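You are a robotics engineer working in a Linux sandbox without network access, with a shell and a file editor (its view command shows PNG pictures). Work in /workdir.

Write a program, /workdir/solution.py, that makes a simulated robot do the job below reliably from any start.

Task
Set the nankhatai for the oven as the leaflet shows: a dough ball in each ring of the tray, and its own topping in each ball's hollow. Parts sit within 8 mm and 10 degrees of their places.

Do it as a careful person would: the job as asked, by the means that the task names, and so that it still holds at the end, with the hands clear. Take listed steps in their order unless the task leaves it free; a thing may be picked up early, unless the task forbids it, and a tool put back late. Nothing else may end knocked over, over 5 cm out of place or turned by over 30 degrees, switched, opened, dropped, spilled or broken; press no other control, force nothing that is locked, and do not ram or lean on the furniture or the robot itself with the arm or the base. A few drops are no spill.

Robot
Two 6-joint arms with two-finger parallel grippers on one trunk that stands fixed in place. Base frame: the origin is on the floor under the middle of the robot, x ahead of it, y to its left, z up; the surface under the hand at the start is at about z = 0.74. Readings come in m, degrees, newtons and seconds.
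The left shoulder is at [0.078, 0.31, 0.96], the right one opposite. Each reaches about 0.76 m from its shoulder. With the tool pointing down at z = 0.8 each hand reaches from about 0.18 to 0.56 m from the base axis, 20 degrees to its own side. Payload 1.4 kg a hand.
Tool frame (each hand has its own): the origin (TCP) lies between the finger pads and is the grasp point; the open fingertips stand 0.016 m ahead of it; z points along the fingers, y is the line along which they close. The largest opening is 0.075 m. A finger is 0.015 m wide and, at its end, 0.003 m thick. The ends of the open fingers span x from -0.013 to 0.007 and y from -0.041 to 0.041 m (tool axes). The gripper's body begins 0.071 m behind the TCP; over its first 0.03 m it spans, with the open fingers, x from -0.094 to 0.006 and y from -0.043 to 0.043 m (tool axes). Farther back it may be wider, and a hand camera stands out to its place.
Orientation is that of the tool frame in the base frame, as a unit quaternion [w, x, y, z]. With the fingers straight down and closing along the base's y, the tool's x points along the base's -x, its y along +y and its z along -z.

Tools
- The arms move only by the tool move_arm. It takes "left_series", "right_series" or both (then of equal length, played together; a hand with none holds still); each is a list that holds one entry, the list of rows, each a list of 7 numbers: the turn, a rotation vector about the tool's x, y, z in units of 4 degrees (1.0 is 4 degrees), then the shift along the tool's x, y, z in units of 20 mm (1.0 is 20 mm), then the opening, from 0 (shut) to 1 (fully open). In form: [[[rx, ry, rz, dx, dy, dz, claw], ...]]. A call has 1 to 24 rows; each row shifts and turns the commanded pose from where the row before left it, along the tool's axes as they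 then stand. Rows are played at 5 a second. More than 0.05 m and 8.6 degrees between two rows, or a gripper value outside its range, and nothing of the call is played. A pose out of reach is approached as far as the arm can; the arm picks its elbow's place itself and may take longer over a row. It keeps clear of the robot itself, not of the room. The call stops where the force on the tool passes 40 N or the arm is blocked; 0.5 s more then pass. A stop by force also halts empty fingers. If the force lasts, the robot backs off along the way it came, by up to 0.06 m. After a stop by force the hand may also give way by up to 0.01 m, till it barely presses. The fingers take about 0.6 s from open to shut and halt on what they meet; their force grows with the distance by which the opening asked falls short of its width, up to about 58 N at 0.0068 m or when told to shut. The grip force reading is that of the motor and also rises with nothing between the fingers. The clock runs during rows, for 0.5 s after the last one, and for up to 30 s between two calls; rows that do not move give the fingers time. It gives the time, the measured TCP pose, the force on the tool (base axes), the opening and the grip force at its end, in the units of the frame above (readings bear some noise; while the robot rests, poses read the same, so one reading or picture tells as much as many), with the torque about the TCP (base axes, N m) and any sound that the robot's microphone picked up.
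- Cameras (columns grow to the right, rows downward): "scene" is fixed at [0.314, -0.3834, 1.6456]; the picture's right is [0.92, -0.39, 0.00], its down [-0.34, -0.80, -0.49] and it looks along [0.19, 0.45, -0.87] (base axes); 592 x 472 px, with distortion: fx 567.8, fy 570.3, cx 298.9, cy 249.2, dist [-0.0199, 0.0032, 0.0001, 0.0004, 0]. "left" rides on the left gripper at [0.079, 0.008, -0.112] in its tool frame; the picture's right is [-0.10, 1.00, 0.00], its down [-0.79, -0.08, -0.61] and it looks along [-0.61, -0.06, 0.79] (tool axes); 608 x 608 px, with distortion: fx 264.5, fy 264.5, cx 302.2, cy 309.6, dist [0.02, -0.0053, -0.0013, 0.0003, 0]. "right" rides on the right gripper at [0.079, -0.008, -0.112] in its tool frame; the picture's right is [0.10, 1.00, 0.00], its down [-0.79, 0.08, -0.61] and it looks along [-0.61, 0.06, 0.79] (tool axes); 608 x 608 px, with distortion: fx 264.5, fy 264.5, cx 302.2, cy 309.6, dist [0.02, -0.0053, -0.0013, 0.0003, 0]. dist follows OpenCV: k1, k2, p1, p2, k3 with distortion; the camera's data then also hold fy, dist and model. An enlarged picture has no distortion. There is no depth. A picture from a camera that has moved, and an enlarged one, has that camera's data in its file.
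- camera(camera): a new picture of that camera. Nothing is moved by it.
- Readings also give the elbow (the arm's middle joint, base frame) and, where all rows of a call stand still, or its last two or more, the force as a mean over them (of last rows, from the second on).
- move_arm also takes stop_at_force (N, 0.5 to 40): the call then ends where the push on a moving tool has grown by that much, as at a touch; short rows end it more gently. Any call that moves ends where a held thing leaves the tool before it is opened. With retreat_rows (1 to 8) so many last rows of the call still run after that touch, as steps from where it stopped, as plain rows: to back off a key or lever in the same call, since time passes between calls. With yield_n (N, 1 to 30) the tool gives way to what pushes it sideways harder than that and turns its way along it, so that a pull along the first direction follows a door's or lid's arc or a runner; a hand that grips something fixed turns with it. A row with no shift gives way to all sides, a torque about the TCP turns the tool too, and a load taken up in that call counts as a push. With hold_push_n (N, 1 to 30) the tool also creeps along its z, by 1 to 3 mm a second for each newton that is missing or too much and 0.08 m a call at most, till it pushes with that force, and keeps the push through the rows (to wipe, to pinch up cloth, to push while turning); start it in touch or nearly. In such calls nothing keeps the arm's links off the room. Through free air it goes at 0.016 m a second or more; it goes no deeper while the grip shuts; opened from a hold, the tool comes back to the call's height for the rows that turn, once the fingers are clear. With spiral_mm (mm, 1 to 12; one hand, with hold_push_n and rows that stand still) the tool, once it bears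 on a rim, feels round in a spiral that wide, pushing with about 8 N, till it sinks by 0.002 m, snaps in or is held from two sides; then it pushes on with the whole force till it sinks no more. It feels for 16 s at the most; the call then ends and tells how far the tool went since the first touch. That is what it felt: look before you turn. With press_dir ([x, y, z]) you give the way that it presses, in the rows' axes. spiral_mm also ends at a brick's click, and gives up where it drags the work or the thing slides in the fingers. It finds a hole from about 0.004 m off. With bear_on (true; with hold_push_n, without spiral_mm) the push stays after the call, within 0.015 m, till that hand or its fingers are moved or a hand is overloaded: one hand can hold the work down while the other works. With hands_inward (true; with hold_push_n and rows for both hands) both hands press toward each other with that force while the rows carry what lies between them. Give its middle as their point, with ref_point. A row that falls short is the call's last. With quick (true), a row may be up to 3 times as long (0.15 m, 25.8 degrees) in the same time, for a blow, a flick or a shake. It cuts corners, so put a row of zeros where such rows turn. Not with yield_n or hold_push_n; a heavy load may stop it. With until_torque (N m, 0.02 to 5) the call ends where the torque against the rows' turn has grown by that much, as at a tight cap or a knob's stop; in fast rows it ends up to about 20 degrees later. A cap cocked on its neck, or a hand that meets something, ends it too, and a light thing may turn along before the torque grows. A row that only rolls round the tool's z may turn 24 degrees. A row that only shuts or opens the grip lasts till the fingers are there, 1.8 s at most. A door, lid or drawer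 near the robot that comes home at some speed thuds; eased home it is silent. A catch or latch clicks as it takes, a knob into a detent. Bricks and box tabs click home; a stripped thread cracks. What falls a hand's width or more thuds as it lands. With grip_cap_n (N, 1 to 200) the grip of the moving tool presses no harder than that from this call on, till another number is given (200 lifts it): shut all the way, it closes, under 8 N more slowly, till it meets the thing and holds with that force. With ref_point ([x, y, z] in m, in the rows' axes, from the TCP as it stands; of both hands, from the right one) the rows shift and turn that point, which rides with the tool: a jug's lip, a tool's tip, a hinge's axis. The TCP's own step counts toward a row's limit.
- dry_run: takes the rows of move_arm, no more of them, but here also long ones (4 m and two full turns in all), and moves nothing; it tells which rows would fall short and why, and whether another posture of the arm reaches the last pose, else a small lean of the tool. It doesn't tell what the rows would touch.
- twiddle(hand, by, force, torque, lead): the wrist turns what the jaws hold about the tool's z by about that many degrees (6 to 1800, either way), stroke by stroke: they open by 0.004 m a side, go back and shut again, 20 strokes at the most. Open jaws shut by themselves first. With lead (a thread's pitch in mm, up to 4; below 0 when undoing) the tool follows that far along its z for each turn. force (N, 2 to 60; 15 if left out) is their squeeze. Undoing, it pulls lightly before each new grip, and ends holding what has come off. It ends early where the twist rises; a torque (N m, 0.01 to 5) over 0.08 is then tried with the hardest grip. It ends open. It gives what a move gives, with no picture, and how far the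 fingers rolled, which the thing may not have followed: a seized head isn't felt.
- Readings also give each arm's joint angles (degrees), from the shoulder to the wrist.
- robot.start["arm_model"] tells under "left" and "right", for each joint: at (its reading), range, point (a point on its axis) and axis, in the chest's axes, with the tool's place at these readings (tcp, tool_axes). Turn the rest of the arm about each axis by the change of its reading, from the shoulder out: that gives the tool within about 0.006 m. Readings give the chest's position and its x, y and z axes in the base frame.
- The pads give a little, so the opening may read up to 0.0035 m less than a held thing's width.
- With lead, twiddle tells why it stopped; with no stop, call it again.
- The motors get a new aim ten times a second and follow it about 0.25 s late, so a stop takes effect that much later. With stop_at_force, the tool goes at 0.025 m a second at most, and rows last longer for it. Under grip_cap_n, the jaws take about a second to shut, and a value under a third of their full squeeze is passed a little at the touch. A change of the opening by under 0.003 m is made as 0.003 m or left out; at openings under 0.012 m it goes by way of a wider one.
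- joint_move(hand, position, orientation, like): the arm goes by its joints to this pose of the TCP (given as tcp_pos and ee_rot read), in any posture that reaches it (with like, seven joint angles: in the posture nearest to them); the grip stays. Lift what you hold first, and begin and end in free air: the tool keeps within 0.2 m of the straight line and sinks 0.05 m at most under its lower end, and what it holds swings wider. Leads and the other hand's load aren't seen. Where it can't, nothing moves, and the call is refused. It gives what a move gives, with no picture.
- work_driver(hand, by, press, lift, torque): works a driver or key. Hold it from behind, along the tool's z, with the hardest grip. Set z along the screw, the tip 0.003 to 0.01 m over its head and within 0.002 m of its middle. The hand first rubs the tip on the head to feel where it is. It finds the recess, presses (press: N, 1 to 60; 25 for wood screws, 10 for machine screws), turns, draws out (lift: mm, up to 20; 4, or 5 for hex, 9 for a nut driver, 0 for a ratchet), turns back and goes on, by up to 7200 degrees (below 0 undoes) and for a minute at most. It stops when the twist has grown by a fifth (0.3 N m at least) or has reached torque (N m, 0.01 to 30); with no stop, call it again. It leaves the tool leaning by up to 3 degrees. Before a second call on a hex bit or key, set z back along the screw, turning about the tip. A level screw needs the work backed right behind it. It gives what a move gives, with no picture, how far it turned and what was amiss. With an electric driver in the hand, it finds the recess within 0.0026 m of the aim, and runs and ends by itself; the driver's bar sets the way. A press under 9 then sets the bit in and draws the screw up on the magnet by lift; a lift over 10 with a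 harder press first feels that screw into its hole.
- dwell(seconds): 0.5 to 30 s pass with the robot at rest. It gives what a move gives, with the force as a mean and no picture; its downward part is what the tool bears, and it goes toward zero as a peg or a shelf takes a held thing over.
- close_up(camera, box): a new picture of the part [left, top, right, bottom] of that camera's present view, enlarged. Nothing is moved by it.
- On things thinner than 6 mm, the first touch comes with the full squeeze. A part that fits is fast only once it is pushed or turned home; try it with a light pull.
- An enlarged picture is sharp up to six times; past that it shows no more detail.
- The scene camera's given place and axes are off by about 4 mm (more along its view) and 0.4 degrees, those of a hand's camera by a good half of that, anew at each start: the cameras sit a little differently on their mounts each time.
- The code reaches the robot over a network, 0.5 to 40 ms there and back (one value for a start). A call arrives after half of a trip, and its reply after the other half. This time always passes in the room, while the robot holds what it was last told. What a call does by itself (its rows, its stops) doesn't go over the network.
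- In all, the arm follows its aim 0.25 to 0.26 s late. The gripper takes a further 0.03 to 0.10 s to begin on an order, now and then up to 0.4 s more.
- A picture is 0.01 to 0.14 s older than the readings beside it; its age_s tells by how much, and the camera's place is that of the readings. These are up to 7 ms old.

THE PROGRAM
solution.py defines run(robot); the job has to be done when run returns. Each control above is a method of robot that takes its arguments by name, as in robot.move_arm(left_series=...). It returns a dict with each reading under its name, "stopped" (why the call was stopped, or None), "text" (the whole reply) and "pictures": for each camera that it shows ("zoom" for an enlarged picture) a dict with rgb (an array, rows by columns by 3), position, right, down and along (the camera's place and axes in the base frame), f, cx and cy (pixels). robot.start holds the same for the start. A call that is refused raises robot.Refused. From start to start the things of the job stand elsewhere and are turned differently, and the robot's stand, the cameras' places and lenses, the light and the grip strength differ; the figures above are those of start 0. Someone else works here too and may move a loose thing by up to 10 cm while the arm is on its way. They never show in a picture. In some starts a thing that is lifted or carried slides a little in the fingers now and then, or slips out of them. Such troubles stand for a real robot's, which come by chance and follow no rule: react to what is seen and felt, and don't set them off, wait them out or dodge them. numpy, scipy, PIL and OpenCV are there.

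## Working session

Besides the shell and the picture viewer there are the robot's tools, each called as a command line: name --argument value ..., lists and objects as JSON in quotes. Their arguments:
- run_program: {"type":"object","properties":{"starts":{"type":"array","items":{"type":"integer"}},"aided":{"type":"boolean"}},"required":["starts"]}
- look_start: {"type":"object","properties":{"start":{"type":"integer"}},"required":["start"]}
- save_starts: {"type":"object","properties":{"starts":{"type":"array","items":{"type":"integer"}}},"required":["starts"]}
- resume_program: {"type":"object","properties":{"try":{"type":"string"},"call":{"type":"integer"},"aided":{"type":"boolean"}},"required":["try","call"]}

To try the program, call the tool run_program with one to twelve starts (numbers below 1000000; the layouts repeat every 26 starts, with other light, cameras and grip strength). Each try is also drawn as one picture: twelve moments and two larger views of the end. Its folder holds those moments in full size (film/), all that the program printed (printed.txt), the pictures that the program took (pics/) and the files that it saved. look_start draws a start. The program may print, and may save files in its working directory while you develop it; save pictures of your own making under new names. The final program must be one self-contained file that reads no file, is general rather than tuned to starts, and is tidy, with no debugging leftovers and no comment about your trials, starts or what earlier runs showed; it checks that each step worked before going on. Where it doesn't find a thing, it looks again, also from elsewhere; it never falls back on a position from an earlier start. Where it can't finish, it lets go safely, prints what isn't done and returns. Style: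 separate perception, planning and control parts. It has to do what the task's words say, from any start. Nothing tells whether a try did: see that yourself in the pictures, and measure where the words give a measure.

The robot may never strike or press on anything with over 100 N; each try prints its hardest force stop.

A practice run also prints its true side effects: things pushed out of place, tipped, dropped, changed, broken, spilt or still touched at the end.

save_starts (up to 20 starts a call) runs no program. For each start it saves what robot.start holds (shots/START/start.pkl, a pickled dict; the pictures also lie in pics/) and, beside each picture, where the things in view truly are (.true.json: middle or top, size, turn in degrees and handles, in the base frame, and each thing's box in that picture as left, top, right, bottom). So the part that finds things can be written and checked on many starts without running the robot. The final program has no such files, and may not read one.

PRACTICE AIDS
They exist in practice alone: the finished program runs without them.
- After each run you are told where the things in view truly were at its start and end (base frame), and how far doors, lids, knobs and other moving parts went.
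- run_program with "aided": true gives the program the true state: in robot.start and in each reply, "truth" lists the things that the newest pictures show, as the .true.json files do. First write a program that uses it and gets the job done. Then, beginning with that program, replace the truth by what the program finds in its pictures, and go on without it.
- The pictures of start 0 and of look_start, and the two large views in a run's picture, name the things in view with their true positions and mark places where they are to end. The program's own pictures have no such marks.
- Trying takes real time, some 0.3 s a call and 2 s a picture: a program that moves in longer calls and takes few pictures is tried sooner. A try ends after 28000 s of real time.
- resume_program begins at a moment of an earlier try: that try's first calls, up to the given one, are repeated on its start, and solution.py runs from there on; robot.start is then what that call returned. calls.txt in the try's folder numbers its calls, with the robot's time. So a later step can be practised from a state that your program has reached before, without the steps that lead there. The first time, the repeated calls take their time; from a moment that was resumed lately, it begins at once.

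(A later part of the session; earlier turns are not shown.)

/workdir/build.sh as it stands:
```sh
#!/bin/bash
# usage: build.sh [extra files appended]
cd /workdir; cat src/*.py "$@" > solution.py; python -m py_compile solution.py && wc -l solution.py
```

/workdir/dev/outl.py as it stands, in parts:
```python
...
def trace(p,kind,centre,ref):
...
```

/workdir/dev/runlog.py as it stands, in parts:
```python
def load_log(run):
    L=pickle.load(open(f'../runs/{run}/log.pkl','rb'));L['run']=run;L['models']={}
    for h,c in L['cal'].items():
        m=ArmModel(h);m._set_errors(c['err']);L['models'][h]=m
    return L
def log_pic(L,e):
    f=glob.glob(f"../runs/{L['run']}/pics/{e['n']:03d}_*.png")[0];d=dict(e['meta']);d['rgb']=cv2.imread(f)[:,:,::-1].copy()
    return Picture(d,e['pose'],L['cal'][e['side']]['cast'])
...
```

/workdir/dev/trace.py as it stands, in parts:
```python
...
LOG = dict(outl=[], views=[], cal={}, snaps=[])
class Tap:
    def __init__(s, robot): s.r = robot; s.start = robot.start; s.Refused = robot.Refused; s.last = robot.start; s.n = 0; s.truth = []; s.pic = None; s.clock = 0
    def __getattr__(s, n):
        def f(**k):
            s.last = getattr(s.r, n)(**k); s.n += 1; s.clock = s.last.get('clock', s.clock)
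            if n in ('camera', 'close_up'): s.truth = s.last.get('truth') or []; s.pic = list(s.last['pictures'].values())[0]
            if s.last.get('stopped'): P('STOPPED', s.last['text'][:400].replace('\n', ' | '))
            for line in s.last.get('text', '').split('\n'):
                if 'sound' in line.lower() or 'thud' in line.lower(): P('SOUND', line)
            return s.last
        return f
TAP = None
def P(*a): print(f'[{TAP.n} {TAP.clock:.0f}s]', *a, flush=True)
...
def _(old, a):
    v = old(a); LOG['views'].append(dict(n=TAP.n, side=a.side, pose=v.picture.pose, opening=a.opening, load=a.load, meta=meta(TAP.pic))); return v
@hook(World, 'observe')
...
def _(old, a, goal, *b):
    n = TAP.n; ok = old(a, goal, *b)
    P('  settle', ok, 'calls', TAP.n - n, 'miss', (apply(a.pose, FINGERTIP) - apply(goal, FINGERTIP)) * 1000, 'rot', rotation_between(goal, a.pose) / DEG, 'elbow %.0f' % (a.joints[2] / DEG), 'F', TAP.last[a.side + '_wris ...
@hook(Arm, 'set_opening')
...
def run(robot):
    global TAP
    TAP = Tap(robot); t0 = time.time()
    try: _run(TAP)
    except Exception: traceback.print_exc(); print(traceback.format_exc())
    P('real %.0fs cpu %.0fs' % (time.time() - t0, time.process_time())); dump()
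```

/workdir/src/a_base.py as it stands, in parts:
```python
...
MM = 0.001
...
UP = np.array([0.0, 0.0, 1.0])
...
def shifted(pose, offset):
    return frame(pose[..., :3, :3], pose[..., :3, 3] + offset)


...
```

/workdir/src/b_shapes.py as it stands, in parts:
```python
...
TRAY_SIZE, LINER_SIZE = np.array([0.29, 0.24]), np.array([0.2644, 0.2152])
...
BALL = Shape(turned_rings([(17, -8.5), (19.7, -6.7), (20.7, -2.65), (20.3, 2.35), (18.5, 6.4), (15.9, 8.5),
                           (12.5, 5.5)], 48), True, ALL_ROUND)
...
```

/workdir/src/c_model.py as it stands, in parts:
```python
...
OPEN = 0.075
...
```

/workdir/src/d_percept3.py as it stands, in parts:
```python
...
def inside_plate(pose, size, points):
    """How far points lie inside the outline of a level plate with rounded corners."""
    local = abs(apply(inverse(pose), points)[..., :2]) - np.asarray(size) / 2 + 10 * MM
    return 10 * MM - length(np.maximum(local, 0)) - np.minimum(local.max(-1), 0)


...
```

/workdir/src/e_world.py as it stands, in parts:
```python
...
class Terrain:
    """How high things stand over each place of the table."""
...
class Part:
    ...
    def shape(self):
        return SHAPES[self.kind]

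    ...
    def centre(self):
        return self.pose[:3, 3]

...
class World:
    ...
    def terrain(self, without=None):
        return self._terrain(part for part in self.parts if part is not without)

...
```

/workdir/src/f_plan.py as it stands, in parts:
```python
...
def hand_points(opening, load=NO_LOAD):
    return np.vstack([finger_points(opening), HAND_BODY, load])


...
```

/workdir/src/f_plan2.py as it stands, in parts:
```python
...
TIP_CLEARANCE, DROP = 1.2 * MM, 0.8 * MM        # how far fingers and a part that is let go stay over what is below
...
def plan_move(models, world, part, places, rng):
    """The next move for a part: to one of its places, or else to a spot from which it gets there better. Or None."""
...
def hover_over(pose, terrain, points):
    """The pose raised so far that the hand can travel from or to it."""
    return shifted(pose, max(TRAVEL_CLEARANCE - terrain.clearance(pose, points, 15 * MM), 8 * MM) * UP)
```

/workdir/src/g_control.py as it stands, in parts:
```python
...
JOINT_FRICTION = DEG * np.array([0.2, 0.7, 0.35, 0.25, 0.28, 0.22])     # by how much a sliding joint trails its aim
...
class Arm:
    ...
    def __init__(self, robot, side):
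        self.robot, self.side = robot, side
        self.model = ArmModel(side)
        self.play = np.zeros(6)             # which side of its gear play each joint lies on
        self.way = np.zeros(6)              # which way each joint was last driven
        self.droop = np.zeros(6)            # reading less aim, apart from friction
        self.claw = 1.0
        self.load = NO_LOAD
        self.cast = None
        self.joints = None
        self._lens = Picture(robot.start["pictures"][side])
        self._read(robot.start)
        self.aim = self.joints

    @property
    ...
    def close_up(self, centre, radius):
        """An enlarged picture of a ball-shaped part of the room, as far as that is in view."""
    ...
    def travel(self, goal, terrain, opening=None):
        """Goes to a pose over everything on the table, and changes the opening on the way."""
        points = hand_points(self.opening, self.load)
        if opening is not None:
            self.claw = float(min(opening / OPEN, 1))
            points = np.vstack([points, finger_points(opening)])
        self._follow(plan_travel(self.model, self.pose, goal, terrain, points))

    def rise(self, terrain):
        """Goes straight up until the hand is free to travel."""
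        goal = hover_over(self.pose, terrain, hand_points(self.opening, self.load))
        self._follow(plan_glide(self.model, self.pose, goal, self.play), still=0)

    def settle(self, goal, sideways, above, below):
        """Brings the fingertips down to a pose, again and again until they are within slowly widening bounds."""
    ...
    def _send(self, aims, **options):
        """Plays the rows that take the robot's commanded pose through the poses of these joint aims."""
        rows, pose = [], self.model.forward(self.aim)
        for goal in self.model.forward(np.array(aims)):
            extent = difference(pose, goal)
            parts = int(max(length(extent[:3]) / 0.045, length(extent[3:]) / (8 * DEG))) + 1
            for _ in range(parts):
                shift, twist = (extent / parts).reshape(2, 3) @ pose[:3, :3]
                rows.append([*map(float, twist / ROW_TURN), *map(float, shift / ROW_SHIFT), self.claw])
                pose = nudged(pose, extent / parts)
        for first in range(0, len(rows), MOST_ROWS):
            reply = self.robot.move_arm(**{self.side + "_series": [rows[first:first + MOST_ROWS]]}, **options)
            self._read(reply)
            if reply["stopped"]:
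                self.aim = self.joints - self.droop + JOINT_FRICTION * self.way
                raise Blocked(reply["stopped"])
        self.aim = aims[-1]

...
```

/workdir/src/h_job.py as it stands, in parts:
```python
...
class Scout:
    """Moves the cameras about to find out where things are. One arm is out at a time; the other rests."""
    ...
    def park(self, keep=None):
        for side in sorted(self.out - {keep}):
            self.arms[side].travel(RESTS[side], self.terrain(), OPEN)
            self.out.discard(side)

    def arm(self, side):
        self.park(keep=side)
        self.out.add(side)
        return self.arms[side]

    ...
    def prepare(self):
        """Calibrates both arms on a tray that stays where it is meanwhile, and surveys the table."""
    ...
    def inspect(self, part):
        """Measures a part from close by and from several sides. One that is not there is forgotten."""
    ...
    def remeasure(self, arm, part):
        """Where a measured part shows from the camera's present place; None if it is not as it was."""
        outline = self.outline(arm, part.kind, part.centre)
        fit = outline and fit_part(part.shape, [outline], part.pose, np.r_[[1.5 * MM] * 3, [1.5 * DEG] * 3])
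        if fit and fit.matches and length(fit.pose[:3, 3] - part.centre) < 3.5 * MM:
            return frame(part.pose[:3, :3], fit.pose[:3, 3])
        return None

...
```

```bash
cd /workdir && python - <<'E'
import re
p='src/g_control.py';s=open(p).read()
s=s.replace("self.aim = self.joints - self.droop + JOINT_FRICTION * self.way\n                raise","self.aim = self.joints\n                raise")
open(p,'w').write(s)
p='dev/trace.py';s=open(p).read()
s=s.replace("s.pic = None; s.clock = 0","s.pic = None; s.clock = 0; s.k = 0; s.t0 = time.time()")
s=s.replace("            s.last = getattr(s.r, n)(**k); s.n += 1; s.clock = s.last.get('clock', s.clock)\n","            if time.time() - s.t0 > CAP[0]: raise TimeoutError('dev cap')\n            s.last = getattr(s.r, n)(**k); s.n += 1; s.clock = s.last.get('clock', s.clock)\n            if n == 'move_arm': s.mv = s.last\n")
s=s.replace("s.pic = list(s.last['pictures'].values())[0]","s.pic = list(s.last['pictures'].values())[0]; s.k += 1")
s=s.replace("class Tap:","CAP = [2400]\nclass Tap:")
s=s.replace("P('STOPPED', s.last['text'][:400].replace('\\n', ' | '))","P('STOPPED', s.last['stopped'], s.last.get('left_wrist_force'), s.last.get('right_wrist_force'))")
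s=s.replace("TAP.last[a.side","TAP.mv[a.side")
s=s.replace("dict(n=TAP.n, side","dict(n=TAP.n, k=TAP.k, side")
s=s.replace("traceback.print_exc(); print(traceback.format_exc())","print(traceback.format_exc())")
open(p,'w').write(s)
p='dev/runlog.py';s=open(p).read()
s=s.replace("    return L\n","    L['files']=sorted([f for f in glob.glob(f'../runs/{run}/pics/*.png') if '/000_' not in f],key=lambda f:int(f.split('/')[-1].split('_')[0]))\n    ns=[int(l.split()[0]) for l in open(f'../runs/{run}/calls.txt') if l.split()[-1] in('camera','close_up')];L['k']={n:i for i,n in enumerate(ns)}\n    return L\n",1)
s=s.replace("""f=glob.glob(f"../runs/{L['run']}/pics/{e['n']:03d}_*.png")[0]""","f=L['files'][L['k'][e['n']]]")
open(p,'w').write(s)
E
cat > dev/exp7.py <<'E'
def raw(arm, w, rows=3, **k):
    arm.claw = w / OPEN; c = TAP.clock; note = ''
    try: arm._send([arm.aim] * rows, **k)
    except Blocked: note = 'STOP'
    return '%.1f:%.1f/%.1fN(%.1fs)%s' % (w * 1000, arm.opening * 1000, TAP.mv[arm.side + '_grip_force'], TAP.clock - c, note)
def _run(robot):
    s = Scout(robot); s.prepare(); w = s.world; models = [a.model for a in s.arms.values()]
    for kind in ('cardamom', 'cocoa', 'cherry', 'almond', 'pistachio'):
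        part = min([p for p in w.parts if p.kind == kind and p.score > 0.78 and inside_plate(w.tray, TRAY_SIZE, p.centre) < -0.01 and p.centre[0] > 0.35], key=lambda p: p.centre[0])
        s.inspect(part)
        if not part.exact: continue
        mv = plan_move(models, w, part, {}, s.rng); arm = s.arm(mv.side); g = mv.grasp; T = w.terrain()
        arm.travel(hover_over(part.pose @ g.holds, T, hand_points(g.openings)), T, g.openings)
        seen = s.remeasure(arm, part)
        if seen is None: continue
        arm.settle(seen @ g.holds, MM, 0.8 * MM, 1.2 * MM); W = float(g.widths)
        for cap in ((200, 4) if kind == 'cardamom' else (4,)):
            out = []
            for d in ((1, 3, 4, 5, 6, 7) if part.shape is BALL else (0, 1, 2, 3, 4, 5, 6)):
                raw(arm, W + 7 * MM, 1, grip_cap_n=cap); out.append(raw(arm, W - d * MM, 1) + ' ' + raw(arm, W - d * MM, 3))
                if TAP.mv[arm.side + '_grip_force'] > 5.5: break
            P(kind, 'cap', cap, '\n   '.join([''] + out))
        arm.close_up(part.centre, part.shape.radius + 10 * MM); src = arm.pose
        try:
            arm.travel(shifted(src, 0.08 * UP), Terrain(0.5)); P('lifted', arm.opening, TAP.mv[arm.side + '_grip_force'])
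            arm.close_up(part.centre + 0.08 * UP, part.shape.radius + 10 * MM); P([t for t in TAP.truth if kind in t['name'] and t['centre'][2] > 0.79])
            arm.settle(shifted(src, DROP * UP), 1.5 * MM, 1.2 * MM, DROP)
        except Blocked: pass
        P(raw(arm, W + 7 * MM, 1)); arm.rise(T)
    s.park()
E
./build.sh dev/trace.py dev/exp7.py; rm -rf runs/014_start6/pics runs/015_*/pics
```

```text
2039 solution.py
```

run_program --starts '[6,18,2,7,23,11]' --aided true

```text
start 6: the program ran to its end; ended at 416 s after 238 calls; force stops 1, the hardest at 40 N; side effects: bt round2 broken; bt round7 broken; picture: runs/017_start6/film.png
truly, at the start (base frame, m): lined oven tray middle [0.54, 0.125, 0.746], turned -90.0 degrees; cardamom dough ball middle [0.54, 0.384, 0.756], turned -131.0 degrees; whole almond middle [0.518, -0.049, 0.752], turned 20.0 degrees; cardamom dough ball middle [0.609, 0.346, 0.756], turned -90.0 degrees; whole almond middle [0.575, -0.1, 0.752], turned 93.0 degrees; cardamom dough ball middle [0.461, 0.494, 0.756], turned -90.0 degrees; whole almond middle [0.595, -0.211, 0.752], turned -1.0 degrees; rose dough ball middle [0.52, 0.525, 0.756], turned -7.0 degrees; candied cherry middle [0.431, -0.051, 0.755], turned -140.0 degrees; rose dough ball middle [0.534, 0.455, 0.756], turned -127.0 degrees; candied cherry middle [0.494, -0.157, 0.755], turned 55.0 degrees; rose dough ball middle [0.609, 0.42, 0.756], turned -90.0 degrees; candied cherry middle [0.421, -0.204, 0.755], turned 30.0 degrees; cocoa dough ball middle [0.622, 0.482, 0.756], turned -7.0 degrees; pistachio kernel middle [0.563, -0.21, 0.753], turned -87.0 degrees; cocoa dough ball middle [0.43, 0.334, 0.756], turned -32.0 degrees
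truly, at the end (base frame, m): lined oven tray middle [0.54, 0.125, 0.746], turned -90.0 degrees; cardamom dough ball middle [0.541, 0.384, 0.756], turned -131.0 degrees; whole almond middle [0.52, -0.05, 0.752], turned 20.0 degrees; cardamom dough ball middle [0.61, 0.346, 0.756], turned -90.0 degrees; whole almond middle [0.575, -0.1, 0.752], turned 93.0 degrees; cardamom dough ball middle [0.464, 0.496, 0.756], turned -94.0 degrees; whole almond middle [0.595, -0.211, 0.752], turned -1.0 degrees; rose dough ball middle [0.521, 0.525, 0.756], turned -7.0 degrees; candied cherry middle [0.431, -0.051, 0.755], turned -140.0 degrees; rose dough ball middle [0.535, 0.455, 0.756], turned -127.0 degrees; candied cherry middle [0.494, -0.157, 0.755], turned 55.0 degrees; rose dough ball middle [0.61, 0.42, 0.756], turned -90.0 degrees; candied cherry middle [0.422, -0.204, 0.755], turned 30.0 degrees; cocoa dough ball middle [0.623, 0.482, 0.756], turned -7.0 degrees; pistachio kernel middle [0.563, -0.21, 0.753], turned -87.0 degrees; cocoa dough ball middle [0.431, 0.334, 0.756], turned -31.0 degrees
 [ 421.5 -202.3  755.0] t0 yaw0 52 | err [-0.4 -0.9  0.0] true t0 dyaw 0 
[171 308s] PLAN cherry right w18.0 gap9.0 y-0 p1 r0 r0.05 -> ring None [ 310.0 -330.0  747.0] t0 yaw-90 y-90 p1 r0 drop 0.8 risk 0.31 1.3s
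[173 314s]   remeasure cherry [ 0.4  0.4  0.3] 99 | err [-0.0 -0.5  0.3] true t0 dyaw 0
[175 318s]   settle True calls 2 miss [-0.7 -0.1 -1.0] rot [-0.2  0.2 -0.1] elbow 92 F [-3.2, -0.8, 0.2]
[181 325s] cherry cap 4 
   18.0:17.2/2.2N(0.7s) 18.0:17.2/1.8N(1.2s)
   17.0:16.4/5.8N(1.1s) 17.0:16.4/5.9N(1.2s)
[183 327s] lifted 0.0164 6.2
[184 327s] [{'name': 'candied cherry', 'centre': [0.42, -0.205, 0.833], 'size': [0.018, 0.018, 0.014], 'yaw': 30.0, 'tilt': 0, 'foot_top_z': [0.826, 0.84]}]
[188 336s]   settle True calls 4 miss [ 0.7  0.2  1.0] rot [ 0.2  0.1 -0.0] elbow 92 F [-1.7, 1.0, 1.1]
[189 337s] 25.0:25.4/0.1N(0.9s)
[195 345s] inspect almond [520.1 -46.7 752.5] t0 yaw20 18 | err [ 1.3 -0.5  0.5] true t0 dyaw -0 
[195 345s] PLAN almond right w13.8 gap9.0 y20 p25 r0 r0.22 -> ring None [ 340.0 -240.0  744.5] t0 yaw45 y45 p25 r0 drop 0.8 risk 0.51 1.1s
[197 350s]   remeasure almond [-0.9  0.6 -0.2] 99 | err [ 0.5  0.1  0.2] true t0 dyaw -0
[200 356s]   settle True calls 3 miss [ 1.1  0.5 -0.4] rot [ 0.3  0.1 -0.0] elbow 76 F [-3.5, -1.3, 0.9]
[206 363s] almond cap 4 
   13.8:13.7/2.2N(0.8s) 13.8:13.7/2.2N(1.1s)
   12.8:12.9/11.9N(1.1s) 12.8:12.9/11.8N(1.1s)
[208 365s] lifted 0.0129 12.0
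[209 365s] [{'name': 'whole almond', 'centre': [0.517, -0.05, 0.83], 'size': [0.024, 0.014, 0.009], 'yaw': 20.0, 'tilt': 0, 'foot_top_z': [0.826, 0.835]}]
[212 372s]   settle True calls 3 miss [ 1.3 -0.6  1.2] rot [ 0.2 -0.1 -0.0] elbow 76 F [-3.4, -1.7, 1.7]
[213 373s] 20.8:21.1/0.1N(1.0s)
[219 382s] inspect pistachio [ 445.2 -155.0  753.0] t0 yaw-101 13 | err [-118.7   52.3    0.0] true t0 dyaw -15 
[219 382s] PLAN pistachio right w11.4 gap9.0 y79 p-4 r-0 r0.10 -> ring None [ 310.0 -270.0  745.0] t0 yaw90 y-90 p-4 r-0 drop 0.8 risk 0.36 1.5s
[222 390s]   remeasure pistachio [ 0.0 -0.0 -0.4] 99 | err [-118.6   52.3   -0.4] true t0 dyaw -15
[225 396s]   settle True calls 3 miss [ 0.1 -0.7  0.6] rot [ 0.1  0.0 -0.1] elbow 81 F [-2.3, -1.8, 1.0]
[231 403s] pistachio cap 4 
   11.4:10.5/3.1N(0.9s) 11.4:11.3/0.0N(1.2s)
   10.5:11.3/0.0N(1.7s) 10.5:9.4/15.5N(1.1s)
[233 405s] lifted 0.0105 2.2
[234 405s] []
[235 409s]   settle True calls 1 miss [ 0.5  0.3  0.2] rot [ 0.1  0.2 -0.2] elbow 81 F [1.1, 0.6, 0.2]
[236 410s] 18.5:18.3/0.0N(0.9s)
[238 416s] real 370s cpu 41s

start 18: the program ran to its end; ended at 387 s after 221 calls; force stops 0; side effects: bt round2 broken; bt round7 broken; picture: runs/017_start18/film.png
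truly, at the start (base frame, m): lined oven tray middle [0.548, 0.07, 0.746], turned -87.0 degrees; cardamom dough ball middle [0.55, 0.343, 0.756], turned 74.0 degrees; whole almond middle [0.433, -0.113, 0.752], turned -45.0 degrees; cardamom dough ball middle [0.609, 0.262, 0.756], turned -179.0 degrees; whole almond middle [0.509, -0.275, 0.752], turned -146.0 degrees; cardamom dough ball middle [0.43, 0.473, 0.756], turned 162.0 degrees; whole almond middle [0.543, -0.206, 0.752], turned -159.0 degrees; rose dough ball middle [0.439, 0.298, 0.756], turned 75.0 degrees; candied cherry middle [0.502, -0.186, 0.755], turned -130.0 degrees; rose dough ball middle [0.535, 0.444, 0.756], turned -90.0 degrees; candied cherry middle [0.433, -0.282, 0.755], turned -49.0 degrees; rose dough ball middle [0.609, 0.37, 0.756], turned -90.0 degrees; candied cherry middle [0.57, -0.294, 0.755], turned -4.0 degrees; cocoa dough ball middle [0.647, 0.473, 0.756], turned -150.0 degrees; pistachio kernel middle [0.585, -0.112, 0.753], turned -170.0 degrees; cocoa dough ball middle [0.422, 0.364, 0.756], turned -154.0 degrees
truly, at the end (base frame, m): lined oven tray middle [0.548, 0.07, 0.746], turned -87.0 degrees; cardamom dough ball middle [0.551, 0.343, 0.756], turned 74.0 degrees; whole almond middle [0.433, -0.113, 0.752], turned -44.0 degrees; cardamom dough ball middle [0.609, 0.262, 0.756], turned -179.0 degrees; whole almond middle [0.509, -0.275, 0.752], turned -146.0 degrees; cardamom dough ball middle [0.43, 0.482, 0.756], turned 167.0 degrees; rose dough ball middle [0.44, 0.299, 0.756], turned 75.0 degrees; rose dough ball middle [0.536, 0.444, 0.756], turned -90.0 degrees; candied cherry middle [0.432, -0.283, 0.755], turned -50.0 degrees; rose dough ball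 middle [0.61, 0.37, 0.756], turned -90.0 degrees; candied cherry middle [0.57, -0.294, 0.755], turned -4.0 degrees; cocoa dough ball middle [0.648, 0.473, 0.756], turned -151.0 degrees; pistachio kernel middle [0.585, -0.112, 0.753], turned -170.0 degrees; cocoa dough ball middle [0.423, 0.366, 0.756], turned -154.0 degrees; pistachio kernel middle [0.637, -0.18, 0.745], turned -79.0 degrees; cocoa dough ball middle [0.533, 0.26, 0.756], turned 6.0 degrees
35.4:33.8/1.9N(1.1s)
   34.4:34.0/3.8N(1.3s) 34.4:33.6/1.6N(1.2s)
[154 273s] lifted 0.0336 1.9
[155 273s] [{'name': 'cocoa dough ball', 'centre': [0.427, 0.366, 0.836], 'size': [0.041, 0.04, 0.017], 'yaw': -154.0, 'tilt': 0, 'foot_top_z': [0.827, 0.844]}]
[156 278s]   settle True calls 1 miss [-0.7  0.0  0.7] rot [-0.3 -0.1  0.1] elbow 101 F [-0.7, -0.9, 0.5]
[157 278s] 48.4:48.5/0.1N(0.9s)
[164 293s] inspect cherry [ 431.2 -275.1  755.0] t0 yaw0 46 | err [-0.8 -1.2  0.0] true t0 dyaw 0 
[164 293s] PLAN cherry right w18.0 gap9.0 y15 p0 r0 r0.05 -> ring None [ 280.0 -270.0  747.0] t0 yaw-90 y-75 p0 r0 drop 0.8 risk 0.31 1.1s
[166 298s]   remeasure cherry [ 0.4  0.6  0.3] 99 | err [-0.4 -0.5  0.3] true t0 dyaw 0
[171 308s]   settle True calls 5 miss [ 0.7 -0.6 -0.7] rot [-0.7 -0.0 -0.1] elbow 95 F [-3.0, -0.9, 0.3]
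[180 317s] cherry cap 4 
   18.0:19.1/0.0N(1.1s) 18.0:19.1/0.1N(1.1s)
   17.0:17.9/0.0N(0.9s) 17.0:17.9/0.2N(1.1s)
   16.0:16.3/6.1N(1.1s) 16.0:16.3/6.5N(1.1s)
[182 319s] lifted 0.0163 6.3
[183 319s] [{'name': 'candied cherry', 'centre': [0.433, -0.283, 0.834], 'size': [0.018, 0.018, 0.014], 'yaw': -50.0, 'tilt': 0, 'foot_top_z': [0.827, 0.841]}]
[184 323s]   settle True calls 1 miss [-1.0 -0.1 -0.5] rot [ 0.1 -0.1 -0.1] elbow 95 F [-3.0, -0.4, 1.4]
[185 324s] 25.0:25.3/0.0N(0.9s)
[191 335s] inspect almond [ 431.4 -104.9  752.5] t0 yaw-45 30 | err [ 0.1  0.1  0.5] true t0 dyaw -0 
[191 335s] PLAN almond right w13.8 gap9.0 y135 p-3 r-1 r0.11 -> ring None [ 310.0 -180.0  744.5] t0 yaw-60 y120 p-3 r-1 drop 0.8 risk 0.37 1.4s
[194 346s]   remeasure almond [-0.0 -0.9  0.2] 99 | err [ 0.1 -0.9  0.6] true t0 dyaw -0
[197 352s]   settle True calls 3 miss [-0.8 -0.1  0.5] rot [ 0.1  0.1  0.0] elbow 99 F [-1.6, -1.5, 1.0]
[203 358s] almond cap 4 
   13.8:13.1/4.2N(0.9s) 13.8:13.1/4.4N(1.2s)
   12.8:12.2/42.3N(1.1s) 12.8:12.2/41.5N(1.1s)
[205 360s] lifted 0.0122 41.5
[206 360s] [{'name': 'whole almond', 'centre': [0.434, -0.116, 0.829], 'size': [0.024, 0.014, 0.009], 'yaw': -44.0, 'tilt': 0, 'foot_top_z': [0.825, 0.834]}]
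[209 367s]   settle True calls 3 miss [ 0.9  0.4  0.6] rot [ 0.5 -0.1 -0.1] elbow 99 F [-1.4, -2.4, 1.4]
[210 368s] 20.8:21.4/0.0N(0.9s)
[216 377s]    no outline pistachio [ 525.3 -111.7  753.0]
[219 382s]    no outline pistachio [ 525.3 -111.7  753.0]
[220 382s]   observe: gone ['pist(525,-112,753)0.95'] new []
[220 382s] inspect pistachio [ 525.3 -111.7  753.0] GONE  | err [-58.0  -8.1   0.0] true t0 dyaw 170
[221 387s] real 343s cpu 45s

start 2: the program ran to its end; ended at 412 s after 238 calls; force stops 0; side effects: bt round2 broken; bt round7 broken; picture: runs/017_start2/film.png
truly, at the start (base frame, m): lined oven tray middle [0.549, 0.034, 0.746], turned -84.0 degrees; cardamom dough ball middle [0.533, 0.343, 0.756], turned -92.0 degrees; whole almond middle [0.576, -0.149, 0.749], turned -132.0 degrees; cardamom dough ball middle [0.636, 0.237, 0.756], turned -33.0 degrees; whole almond middle [0.459, -0.345, 0.752], turned -107.0 degrees; cardamom dough ball middle [0.463, 0.42, 0.756], turned -92.0 degrees; whole almond middle [0.609, -0.215, 0.752], turned -18.0 degrees; rose dough ball middle [0.464, 0.254, 0.756], turned 167.0 degrees; candied cherry middle [0.399, -0.248, 0.747], turned 70.0 degrees; rose dough ball middle [0.537, 0.417, 0.756], turned -92.0 degrees; candied cherry middle [0.571, -0.203, 0.755], turned -46.0 degrees; rose dough ball middle [0.625, 0.327, 0.756], turned 38.0 degrees; candied cherry middle [0.392, -0.19, 0.749], turned -101.0 degrees; cocoa dough ball middle [0.611, 0.414, 0.756], turned -92.0 degrees; pistachio kernel middle [0.489, -0.167, 0.753], turned -23.0 degrees; cocoa dough ball middle [0.438, 0.354, 0.756], turned 89.0 degrees
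truly, at the end (base frame, m): lined oven tray middle [0.549, 0.034, 0.746], turned -84.0 degrees; cardamom dough ball middle [0.533, 0.343, 0.756], turned -92.0 degrees; whole almond middle [0.576, -0.149, 0.749], turned -132.0 degrees; cardamom dough ball middle [0.636, 0.237, 0.756], turned -33.0 degrees; whole almond middle [0.459, -0.345, 0.752], turned -107.0 degrees; cardamom dough ball middle [0.467, 0.421, 0.756], turned -93.0 degrees; whole almond middle [0.609, -0.215, 0.752], turned -18.0 degrees; rose dough ball middle [0.464, 0.254, 0.756], turned 167.0 degrees; candied cherry middle [0.402, -0.246, 0.747], turned 72.0 degrees; rose dough ball middle [0.537, 0.417, 0.756], turned -92.0 degrees; candied cherry middle [0.571, -0.203, 0.755], turned -46.0 degrees; rose dough ball middle [0.625, 0.327, 0.756], turned 38.0 degrees; candied cherry middle [0.392, -0.19, 0.749], turned -101.0 degrees; cocoa dough ball middle [0.611, 0.414, 0.756], turned -92.0 degrees; pistachio kernel middle [0.492, -0.168, 0.753], turned -24.0 degrees; cocoa dough ball middle [0.44, 0.356, 0.756], turned 89.0 degrees
dyaw 0
[173 314s]   settle True calls 2 miss [-0.5  0.6 -0.2] rot [-0.3  0.0  0.0] elbow 66 F [-4.4, 0.3, 1.2]
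[179 320s] cherry cap 4 
   17.8:16.8/1.2N(0.9s) 17.8:16.8/2.0N(1.2s)
   16.8:16.4/7.5N(1.3s) 16.8:16.4/7.7N(1.1s)
[181 322s] lifted 0.0164 8.3
[182 322s] [{'name': 'candied cherry', 'centre': [0.404, -0.247, 0.825], 'size': [0.018, 0.018, 0.014], 'yaw': 72.0, 'tilt': 162, 'foot_top_z': [0.814, 0.835]}]
[183 326s]   settle True calls 1 miss [-1.0  0.8  1.1] rot [ 0.3 -0.1 -0.1] elbow 66 F [-3.2, -0.1, 0.2]
[184 327s] 24.8:25.2/0.1N(1.0s)
[188 332s]   observe: gone [] new ['almo(589,-458,751)0.69']
[190 336s] inspect almond [ 468.2 -339.0  752.5] t0 yaw-107 19 | err [-2.2 -0.5  0.5] true t0 dyaw -0 
[190 336s] PLAN almond right w13.8 gap9.0 y73 p-2 r-0 r0.12 -> ring None [ 280.0 -270.0  744.5] t0 yaw120 y-60 p-2 r-0 drop 0.8 risk 0.38 1.0s
[193 344s]   remeasure almond [-0.4  0.6  0.1] 99 | err [-2.6  0.1  0.6] true t0 dyaw -0
[195 348s]   settle True calls 2 miss [-0.0  0.2  0.7] rot [ 0.1 -0.0 -0.3] elbow 95 F [-3.0, 0.5, 0.9]
[201 354s] almond cap 4 
   13.8:14.9/0.2N(1.0s) 13.8:14.9/0.2N(1.1s)
   12.8:12.2/48.7N(1.3s) 12.8:12.2/48.7N(1.1s)
[203 356s] lifted 0.0122 48.0
[204 356s] [{'name': 'whole almond', 'centre': [0.46, -0.345, 0.83], 'size': [0.024, 0.014, 0.009], 'yaw': -107.0, 'tilt': 0, 'foot_top_z': [0.825, 0.834]}]
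[205 360s]   settle True calls 1 miss [-0.1  0.0  0.8] rot [ 0.0 -0.0 -0.1] elbow 95 F [-2.3, -0.3, 1.7]
[206 361s] 20.8:21.2/0.1N(0.9s)
[214 377s] inspect pistachio [ 497.7 -160.4  753.0] t0 yaw-23 9,21 | err [-1.2 -0.1  0.0] true t0 dyaw -1 
[214 377s] PLAN pistachio right w11.4 gap9.0 y-23 p1 r-0 r0.12 -> ring None [ 280.0 -180.0  745.0] t0 yaw120 y120 p1 r-0 drop 0.8 risk 0.38 1.6s
[216 382s]   remeasure pistachio [ 0.2  1.0 -0.2] 99 | err [-1.0  0.8 -0.2] true t0 dyaw -1
[219 388s]   settle True calls 3 miss [ 0.0 -0.0  0.3] rot [ 0.5 -0.1 -0.2] elbow 69 F [-3.5, -1.0, 0.7]
[231 400s] pistachio cap 4 
   11.4:12.0/0.1N(0.7s) 11.4:12.0/0.1N(1.1s)
   10.5:9.5/17.6N(1.0s) 10.5:10.7/2.0N(1.6s)
   9.4:10.3/5.0N(0.9s) 9.4:10.3/4.6N(1.1s)
   8.4:9.9/8.0N(1.2s) 8.4:9.9/8.3N(1.1s)
[233 402s] lifted 0.0099 8.3
[234 402s] [{'name': 'pistachio kernel', 'centre': [0.488, -0.167, 0.831], 'size': [0.02, 0.011, 0.01], 'yaw': -24.0, 'tilt': 0, 'foot_top_z': [0.826, 0.836]}]
[235 406s]   settle True calls 1 miss [ 1.0 -0.6  0.8] rot [-0.3 -0.1 -0.0] elbow 68 F [-4.8, -0.9, 0.9]
[236 407s] 18.5:18.9/0.0N(1.3s)
[238 412s] real 373s cpu 47s

start 7: the program ran to its end; ended at 409 s after 241 calls; force stops 0; side effects: bt round0 broken; bt round7 broken; picture: runs/017_start7/film.png
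truly, at the start (base frame, m): lined oven tray middle [0.55, 0.078, 0.746], turned -178.0 degrees; cardamom dough ball middle [0.481, 0.433, 0.756], turned 158.0 degrees; whole almond middle [0.569, -0.255, 0.752], turned 116.0 degrees; cardamom dough ball middle [0.586, 0.288, 0.756], turned -54.0 degrees; whole almond middle [0.619, -0.249, 0.752], turned -131.0 degrees; cardamom dough ball middle [0.653, 0.284, 0.756], turned -95.0 degrees; whole almond middle [0.593, -0.116, 0.752], turned 56.0 degrees; rose dough ball middle [0.427, 0.308, 0.755], turned 176.0 degrees; candied cherry middle [0.5, -0.151, 0.755], turned 118.0 degrees; rose dough ball middle [0.553, 0.443, 0.756], turned -93.0 degrees; candied cherry middle [0.507, -0.302, 0.755], turned 165.0 degrees; rose dough ball middle [0.596, 0.356, 0.756], turned -114.0 degrees; candied cherry middle [0.652, -0.19, 0.747], turned -63.0 degrees; cocoa dough ball middle [0.627, 0.439, 0.756], turned -93.0 degrees; pistachio kernel middle [0.405, -0.294, 0.746], turned 61.0 degrees; cocoa dough ball middle [0.506, 0.332, 0.756], turned -5.0 degrees
truly, at the end (base frame, m): lined oven tray middle [0.55, 0.078, 0.746], turned -178.0 degrees; cardamom dough ball middle [0.482, 0.432, 0.756], turned 159.0 degrees; whole almond middle [0.569, -0.256, 0.752], turned 115.0 degrees; cardamom dough ball middle [0.587, 0.288, 0.756], turned -54.0 degrees; whole almond middle [0.619, -0.249, 0.752], turned -131.0 degrees; cardamom dough ball middle [0.654, 0.284, 0.756], turned -95.0 degrees; whole almond middle [0.593, -0.116, 0.752], turned 56.0 degrees; rose dough ball middle [0.427, 0.308, 0.755], turned 175.0 degrees; candied cherry middle [0.5, -0.15, 0.755], turned 117.0 degrees; rose dough ball middle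 [0.553, 0.442, 0.756], turned -93.0 degrees; candied cherry middle [0.507, -0.302, 0.755], turned 165.0 degrees; rose dough ball middle [0.596, 0.356, 0.756], turned -114.0 degrees; candied cherry middle [0.652, -0.19, 0.747], turned -63.0 degrees; cocoa dough ball middle [0.627, 0.439, 0.756], turned -93.0 degrees; pistachio kernel middle [0.404, -0.295, 0.746], turned 62.0 degrees; cocoa dough ball middle [0.505, 0.332, 0.756], turned -7.0 degrees
] cherry cap 4 
   18.0:17.2/1.7N(1.2s) 18.0:17.2/1.3N(1.1s)
   17.0:18.2/0.1N(1.2s) 17.0:18.2/0.0N(1.1s)
   16.0:16.2/4.9N(1.3s) 16.0:16.2/5.3N(1.2s)
   15.0:16.2/4.9N(1.1s) 15.0:16.2/5.5N(1.2s)
   14.0:16.2/4.7N(1.3s) 14.0:16.2/5.2N(1.2s)
   13.0:16.2/5.8N(1.3s) 13.0:16.2/4.7N(1.1s)
   12.0:16.2/5.3N(1.3s) 12.0:16.2/5.2N(1.2s)
[188 326s] lifted 0.0162 5.7
[189 326s] [{'name': 'candied cherry', 'centre': [0.5, -0.15, 0.833], 'size': [0.018, 0.018, 0.014], 'yaw': 117.0, 'tilt': 0, 'foot_top_z': [0.826, 0.84]}]
[190 330s]   settle True calls 1 miss [-0.7  0.1  0.7] rot [ 0.1  0.2 -0.1] elbow 73 F [-3.3, -2.1, 1.0]
[191 330s] 25.0:25.4/0.1N(0.7s)
[197 339s] inspect almond [ 568.4 -255.2  752.5] t0 yaw117 17 | err [ 0.9 -0.2  0.5] true t0 dyaw 1 
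[197 339s] PLAN almond right w13.8 gap9.0 y117 p-3 r0 r0.17 -> ring None [ 280.0 -330.0  744.5] t0 yaw-90 y-90 p-3 r0 drop 0.8 risk 0.43 1.0s
[199 344s]   remeasure almond [ 0.6 -0.3 -0.4] 99 | err [ 1.5 -0.5  0.0] true t0 dyaw 1
[204 353s]   settle True calls 5 miss [-0.7 -0.7  0.9] rot [-0.0 -0.0 -0.1] elbow 51 F [-4.9, -1.3, 0.8]
[210 360s] almond cap 4 
   13.8:14.9/0.0N(1.0s) 13.8:14.9/0.0N(1.1s)
   12.8:12.2/42.2N(1.4s) 12.8:12.2/42.9N(1.1s)
[212 362s] lifted 0.0122 43.2
[213 362s] [{'name': 'whole almond', 'centre': [0.566, -0.256, 0.829], 'size': [0.024, 0.014, 0.009], 'yaw': 116.0, 'tilt': 0, 'foot_top_z': [0.824, 0.833]}]
[214 366s]   settle True calls 1 miss [ 0.5  0.0  1.1] rot [-0.1  0.1 -0.2] elbow 50 F [-4.7, -0.3, 1.1]
[215 367s] 20.8:21.5/0.1N(0.9s)
[221 378s] inspect pistachio [ 404.2 -295.5  745.8] t76 yaw61 20 | err [ 0.7 -1.5 -0.2] true t76 dyaw 0 
[221 378s] PLAN pistachio right w20.2 gap9.0 y-29 p-13 r-3 r0.31 -> ring None [ 280.0   60.0  745.7] t20 yaw-141 y129 p43 r-2 drop 2.1 risk 2.10 1.2s
[223 384s]   remeasure pistachio [-1.4  0.1  0.3] 99 | err [-0.7 -1.4  0.0] true t76 dyaw 0
[225 388s]   settle True calls 2 miss [ 0.2  0.3  0.7] rot [-0.1 -0.2 -0.0] elbow 81 F [-2.7, -0.3, 1.0]
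[234 398s] pistachio cap 4 
   20.2:19.5/2.1N(0.9s) 20.2:19.5/2.0N(1.2s)
   19.2:20.5/0.1N(1.1s) 19.2:20.5/0.2N(1.1s)
   18.2:18.5/5.8N(1.1s) 18.2:18.5/5.8N(1.1s)
[236 400s] lifted 0.0185 5.7
[237 400s] [{'name': 'pistachio kernel', 'centre': [0.405, -0.295, 0.824], 'size': [0.02, 0.011, 0.01], 'yaw': 62.0, 'tilt': 76, 'foot_top_z': [0.817, 0.832]}]
[238 404s]   settle True calls 1 miss [-0.6  0.2  0.2] rot [ 0.0  0.2 -0.1] elbow 81 F [-2.4, 0.7, 1.3]
[239 404s] 27.2:27.7/0.0N(1.0s)
[241 409s] real 360s cpu 43s

start 23: the program ran to its end; ended at 418 s after 240 calls; force stops 0; side effects: bt round7 broken; picture: runs/017_start23/film.png
truly, at the start (base frame, m): lined oven tray middle [0.553, 0.228, 0.746], turned -92.0 degrees; cardamom dough ball middle [0.519, 0.54, 0.756], turned -82.0 degrees; whole almond middle [0.62, -0.002, 0.744], turned 110.0 degrees; cardamom dough ball middle [0.615, 0.461, 0.756], turned -88.0 degrees; whole almond middle [0.491, -0.067, 0.752], turned -52.0 degrees; cardamom dough ball middle [0.414, 0.626, 0.754], turned 99.0 degrees; whole almond middle [0.422, 0.049, 0.744], turned 23.0 degrees; rose dough ball middle [0.448, 0.424, 0.756], turned -74.0 degrees; candied cherry middle [0.49, -0.142, 0.755], turned 104.0 degrees; rose dough ball middle [0.544, 0.619, 0.756], turned 92.0 degrees; candied cherry middle [0.539, -0.041, 0.755], turned 159.0 degrees; rose dough ball middle [0.6, 0.526, 0.756], turned 5.0 degrees; candied cherry middle [0.513, 0.055, 0.747], turned -93.0 degrees; cocoa dough ball middle [0.478, 0.608, 0.756], turned 73.0 degrees; pistachio kernel middle [0.421, -0.04, 0.749], turned 16.0 degrees; cocoa dough ball middle [0.42, 0.485, 0.755], turned -164.0 degrees
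truly, at the end (base frame, m): lined oven tray middle [0.553, 0.228, 0.746], turned -92.0 degrees; cardamom dough ball middle [0.519, 0.54, 0.756], turned -82.0 degrees; whole almond middle [0.62, -0.002, 0.744], turned 109.0 degrees; cardamom dough ball middle [0.615, 0.461, 0.756], turned -88.0 degrees; whole almond middle [0.491, -0.067, 0.752], turned -52.0 degrees; cardamom dough ball middle [0.411, 0.626, 0.754], turned 99.0 degrees; whole almond middle [0.422, 0.049, 0.744], turned 23.0 degrees; rose dough ball middle [0.448, 0.424, 0.756], turned -74.0 degrees; candied cherry middle [0.492, -0.141, 0.755], turned 104.0 degrees; rose dough ball middle [0.544, 0.619, 0.756], turned 92.0 degrees; candied cherry middle [0.539, -0.041, 0.755], turned 159.0 degrees; rose dough ball middle [0.601, 0.526, 0.756], turned 5.0 degrees; candied cherry middle [0.513, 0.055, 0.747], turned -93.0 degrees; cocoa dough ball middle [0.478, 0.608, 0.756], turned 73.0 degrees; pistachio kernel middle [0.416, -0.038, 0.745], turned 13.0 degrees; cocoa dough ball middle [0.412, 0.484, 0.753], turned -168.0 degrees
.0/0.1N(0.9s) 17.8:19.0/0.0N(1.1s)
   16.8:18.0/0.0N(1.1s) 16.8:18.0/0.1N(1.1s)
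   15.8:16.1/6.6N(1.2s) 15.8:16.1/6.5N(1.1s)
[183 327s] lifted 0.0161 6.9
[184 327s] [{'name': 'candied cherry', 'centre': [0.49, -0.142, 0.832], 'size': [0.018, 0.018, 0.014], 'yaw': 105.0, 'tilt': 0, 'foot_top_z': [0.825, 0.839]}]
[186 333s]   settle True calls 2 miss [ 0.1 -0.1  1.3] rot [-0.0 -0.3  0.1] elbow 80 F [-2.9, -1.3, 0.7]
[187 334s] 24.8:25.1/0.1N(0.9s)
[193 344s] inspect almond [ 420.2   50.4  744.5] t178 yaw22 13 | err [-0.9  0.4  0.5] true t180 dyaw -1 
[193 344s] PLAN almond right w23.4 gap9.0 y111 p42 r-2 r0.51 -> ring None [ 280.0 -150.0  746.8] t101 yaw14 y105 p-39 r-2 drop 0.9 risk 5.41 1.3s
[195 350s]   remeasure almond [-0.0 -1.0  0.1] 99 | err [-1.0 -0.6  0.7] true t180 dyaw -1
[199 358s]   settle True calls 4 miss [ 0.1  0.3  0.1] rot [-0.0  0.0  0.0] elbow 78 F [-3.7, -1.5, 1.2]
[205 364s] almond cap 4 
   23.4:23.3/0.5N(0.9s) 23.4:23.3/1.1N(1.1s)
   22.4:22.4/11.4N(0.9s) 22.4:22.4/11.1N(1.1s)
[207 366s] lifted 0.0224 11.9
[208 366s] [{'name': 'whole almond', 'centre': [0.42, 0.047, 0.819], 'size': [0.024, 0.014, 0.009], 'yaw': 23.0, 'tilt': 180, 'foot_top_z': [0.814, 0.824]}]
[210 372s]   settle True calls 2 miss [-0.2  0.2  0.6] rot [ 0.4 -0.0 -0.0] elbow 78 F [-3.3, -1.8, 0.8]
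[211 373s] 30.4:30.4/0.0N(0.9s)
[217 383s] inspect pistachio [418.2 -39.4 749.0] t52 yaw16 16 | err [-1.7 -0.4 -0.0] true t51 dyaw 1 
[217 383s] PLAN pistachio right w11.4 gap9.0 y10 p40 r-6 r0.35 -> ring None [ 280.0 -180.0  745.0] t0 yaw-75 y-74 p-12 r2 drop 0.8 risk 0.62 2.0s
[219 387s]   remeasure pistachio [ 0.2  0.1 -0.0] 99 | err [-1.6 -0.3 -0.1] true t51 dyaw 1
[221 392s]   settle True calls 2 miss [ 0.4  1.0  0.2] rot [ 0.2  0.1  0.1] elbow 115 F [-0.7, -1.2, 1.3]
[229 401s] STOPPED stopped in row 1 (right hand): the held thing left the tool; the commanded pose is now the measured one [0.8, 0.7, -0.7] [-0.8, -1.4, 2.2]
[233 405s] pistachio cap 4 
   11.4:10.5/6.1N(0.9s) 11.4:11.6/1.9N(1.1s)
   10.5:10.7/3.0N(1.9s) 10.5:10.7/2.3N(1.1s)
   9.4:9.5/2.5N(1.6s)STOP 9.4:9.5/2.9N(1.2s)
   8.4:8.7/10.0N(1.1s) 8.4:8.7/10.3N(1.2s)
[235 407s] lifted 0.0087 9.7
[236 407s] [{'name': 'pistachio kernel', 'centre': [0.42, -0.04, 0.83], 'size': [0.02, 0.011, 0.01], 'yaw': 7.0, 'tilt': 52, 'foot_top_z': [0.818, 0.842]}]
[237 412s]   settle True calls 1 miss [-1.2 -0.7  1.2] rot [-0.0  0.2  0.1] elbow 116 F [-1.5, -1.7, 1.1]
[238 412s] 18.5:18.7/0.0N(0.9s)
[240 418s] real 376s cpu 44s

start 11: the program ran to its end; ended at 387 s after 219 calls; force stops 0; side effects: bt round2 broken; picture: runs/017_start11/film.png
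truly, at the start (base frame, m): lined oven tray middle [0.516, 0.183, 0.746], turned -91.0 degrees; cardamom dough ball middle [0.531, 0.461, 0.756], turned -90.0 degrees; whole almond middle [0.45, -0.024, 0.752], turned 110.0 degrees; cardamom dough ball middle [0.608, 0.422, 0.756], turned 18.0 degrees; whole almond middle [0.562, -0.148, 0.752], turned -84.0 degrees; cardamom dough ball middle [0.437, 0.525, 0.756], turned -114.0 degrees; whole almond middle [0.517, -0.116, 0.752], turned 27.0 degrees; rose dough ball middle [0.457, 0.386, 0.756], turned -90.0 degrees; candied cherry middle [0.493, 0.006, 0.747], turned -127.0 degrees; rose dough ball middle [0.53, 0.535, 0.756], turned -90.0 degrees; candied cherry middle [0.574, 0.019, 0.747], turned 46.0 degrees; rose dough ball middle [0.622, 0.492, 0.756], turned -86.0 degrees; candied cherry middle [0.398, -0.098, 0.747], turned 16.0 degrees; cocoa dough ball middle [0.633, 0.556, 0.756], turned -97.0 degrees; pistachio kernel middle [0.606, -0.17, 0.753], turned 130.0 degrees; cocoa dough ball middle [0.457, 0.46, 0.756], turned -90.0 degrees
truly, at the end (base frame, m): lined oven tray middle [0.571, 0.188, 0.746], turned -90.0 degrees; cardamom dough ball middle [0.531, 0.461, 0.756], turned -90.0 degrees; whole almond middle [0.45, -0.023, 0.752], turned 110.0 degrees; cardamom dough ball middle [0.608, 0.422, 0.756], turned 18.0 degrees; whole almond middle [0.562, -0.148, 0.752], turned -84.0 degrees; cardamom dough ball middle [0.437, 0.524, 0.756], turned -116.0 degrees; whole almond middle [0.517, -0.116, 0.752], turned 27.0 degrees; rose dough ball middle [0.457, 0.386, 0.756], turned -90.0 degrees; candied cherry middle [0.493, 0.006, 0.747], turned -127.0 degrees; rose dough ball middle [0.53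, 0.535, 0.756], turned -90.0 degrees; candied cherry middle [0.574, 0.019, 0.747], turned 46.0 degrees; rose dough ball middle [0.622, 0.492, 0.756], turned -86.0 degrees; candied cherry middle [0.398, -0.098, 0.747], turned 16.0 degrees; cocoa dough ball middle [0.633, 0.556, 0.756], turned -97.0 degrees; pistachio kernel middle [0.606, -0.17, 0.753], turned 130.0 degrees; cocoa dough ball middle [0.458, 0.461, 0.756], turned -91.0 degrees
.0, 'tilt': 0, 'foot_top_z': [0.826, 0.843]}]
[157 283s]   settle True calls 3 miss [ 0.6  0.3 -0.5] rot [-0.0  0.1 -0.0] elbow 85 F [-3.6, -0.6, 0.2]
[158 284s] 48.4:47.9/0.1N(1.0s)
[165 298s] inspect cherry [396.1 -97.6 747.0] t180 yaw165 60 | err [-2.1  0.7  0.0] true t180 dyaw 0 
[165 298s] PLAN cherry right w18.0 gap9.0 y105 p50 r-0 r0.22 -> ring None [280.0 -60.0 749.0] t89 yaw58 y-32 p-41 r-4 drop 0.8 risk 4.86 1.7s
[167 303s]   remeasure cherry CHANGED BAD99 | err [-2.1  0.7  0.0] true t180 dyaw 0
[170 307s]   observe: gone [] new ['almo(466,121,748)0.56', 'almo(466,71,748)0.55']
[172 311s] inspect almond [448.6 -23.7 752.5] t0 yaw110 18 | err [-1.4  0.4  0.5] true t0 dyaw -0 
[172 311s] PLAN almond right w13.8 gap9.0 y-70 p-1 r-0 r0.13 -> ring None [ 310.0 -180.0  744.5] t0 yaw-60 y120 p-1 r-0 drop 0.8 risk 0.39 1.3s
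[175 322s]   remeasure almond [ 1.1  0.2 -0.5] 99 | err [-0.3  0.7 -0.1] true t0 dyaw -0
[178 328s]   settle True calls 3 miss [ 1.0  0.1  0.6] rot [ 0.0  0.0 -0.1] elbow 71 F [-2.7, -1.8, 0.5]
[184 334s] almond cap 4 
   13.8:14.7/0.2N(0.9s) 13.8:14.7/0.2N(1.2s)
   12.8:13.0/6.3N(1.0s) 12.8:13.0/6.9N(1.1s)
[186 336s] lifted 0.013 6.2
[187 336s] [{'name': 'whole almond', 'centre': [0.448, -0.025, 0.83], 'size': [0.024, 0.014, 0.009], 'yaw': 111.0, 'tilt': 2, 'foot_top_z': [0.825, 0.835]}]
[188 340s]   settle True calls 1 miss [-0.4  0.2  1.0] rot [ 0.1  0.3 -0.2] elbow 71 F [-3.6, -2.2, 0.1]
[189 341s] 20.8:21.0/0.1N(1.6s)
[195 352s] inspect pistachio [ 461.6 -185.3  753.0] t0 yaw50 22 | err [-144.9  -15.2    0.0] true t0 dyaw -81 
[195 352s] PLAN pistachio right w11.4 gap9.0 y50 p1 r0 r0.10 -> ring None [ 310.0 -240.0  745.0] t0 yaw105 y105 p1 r0 drop 0.8 risk 0.35 1.4s
[197 358s]   remeasure pistachio [-0.3 -0.0 -0.1] 99 | err [-145.2  -15.2   -0.1] true t0 dyaw -81
[198 360s]   settle True calls 1 miss [-0.3 -0.1 -0.5] rot [ 0.4  0.2  0.0] elbow 80 F [-3.2, -1.5, -0.4]
[210 371s] STOPPED stopped in row 1 (right hand): the held thing left the tool; the commanded pose is now the measured one [0.4, 0.0, -1.0] [-1.9, -1.5, 1.6]
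[210 371s] pistachio cap 4 
   11.4:12.0/0.1N(1.0s) 11.4:12.0/0.0N(1.1s)
   10.5:9.2/15.9N(0.9s) 10.5:10.5/2.1N(1.2s)
   9.4:9.5/12.9N(1.1s) 9.4:9.9/5.5N(1.1s)
   8.4:9.7/9.3N(1.1s) 8.4:6.7/30.4N(0.5s)STOP
[212 373s] lifted 0.0082 2.9
[213 373s] []
[216 381s]   settle True calls 3 miss [ 1.6 -0.3  0.5] rot [ 0.8 -0.0 -0.1] elbow 79 F [-3.9, -0.5, 1.2]
[217 382s] 18.5:18.1/0.1N(0.9s)
[219 387s] real 349s cpu 45s
```

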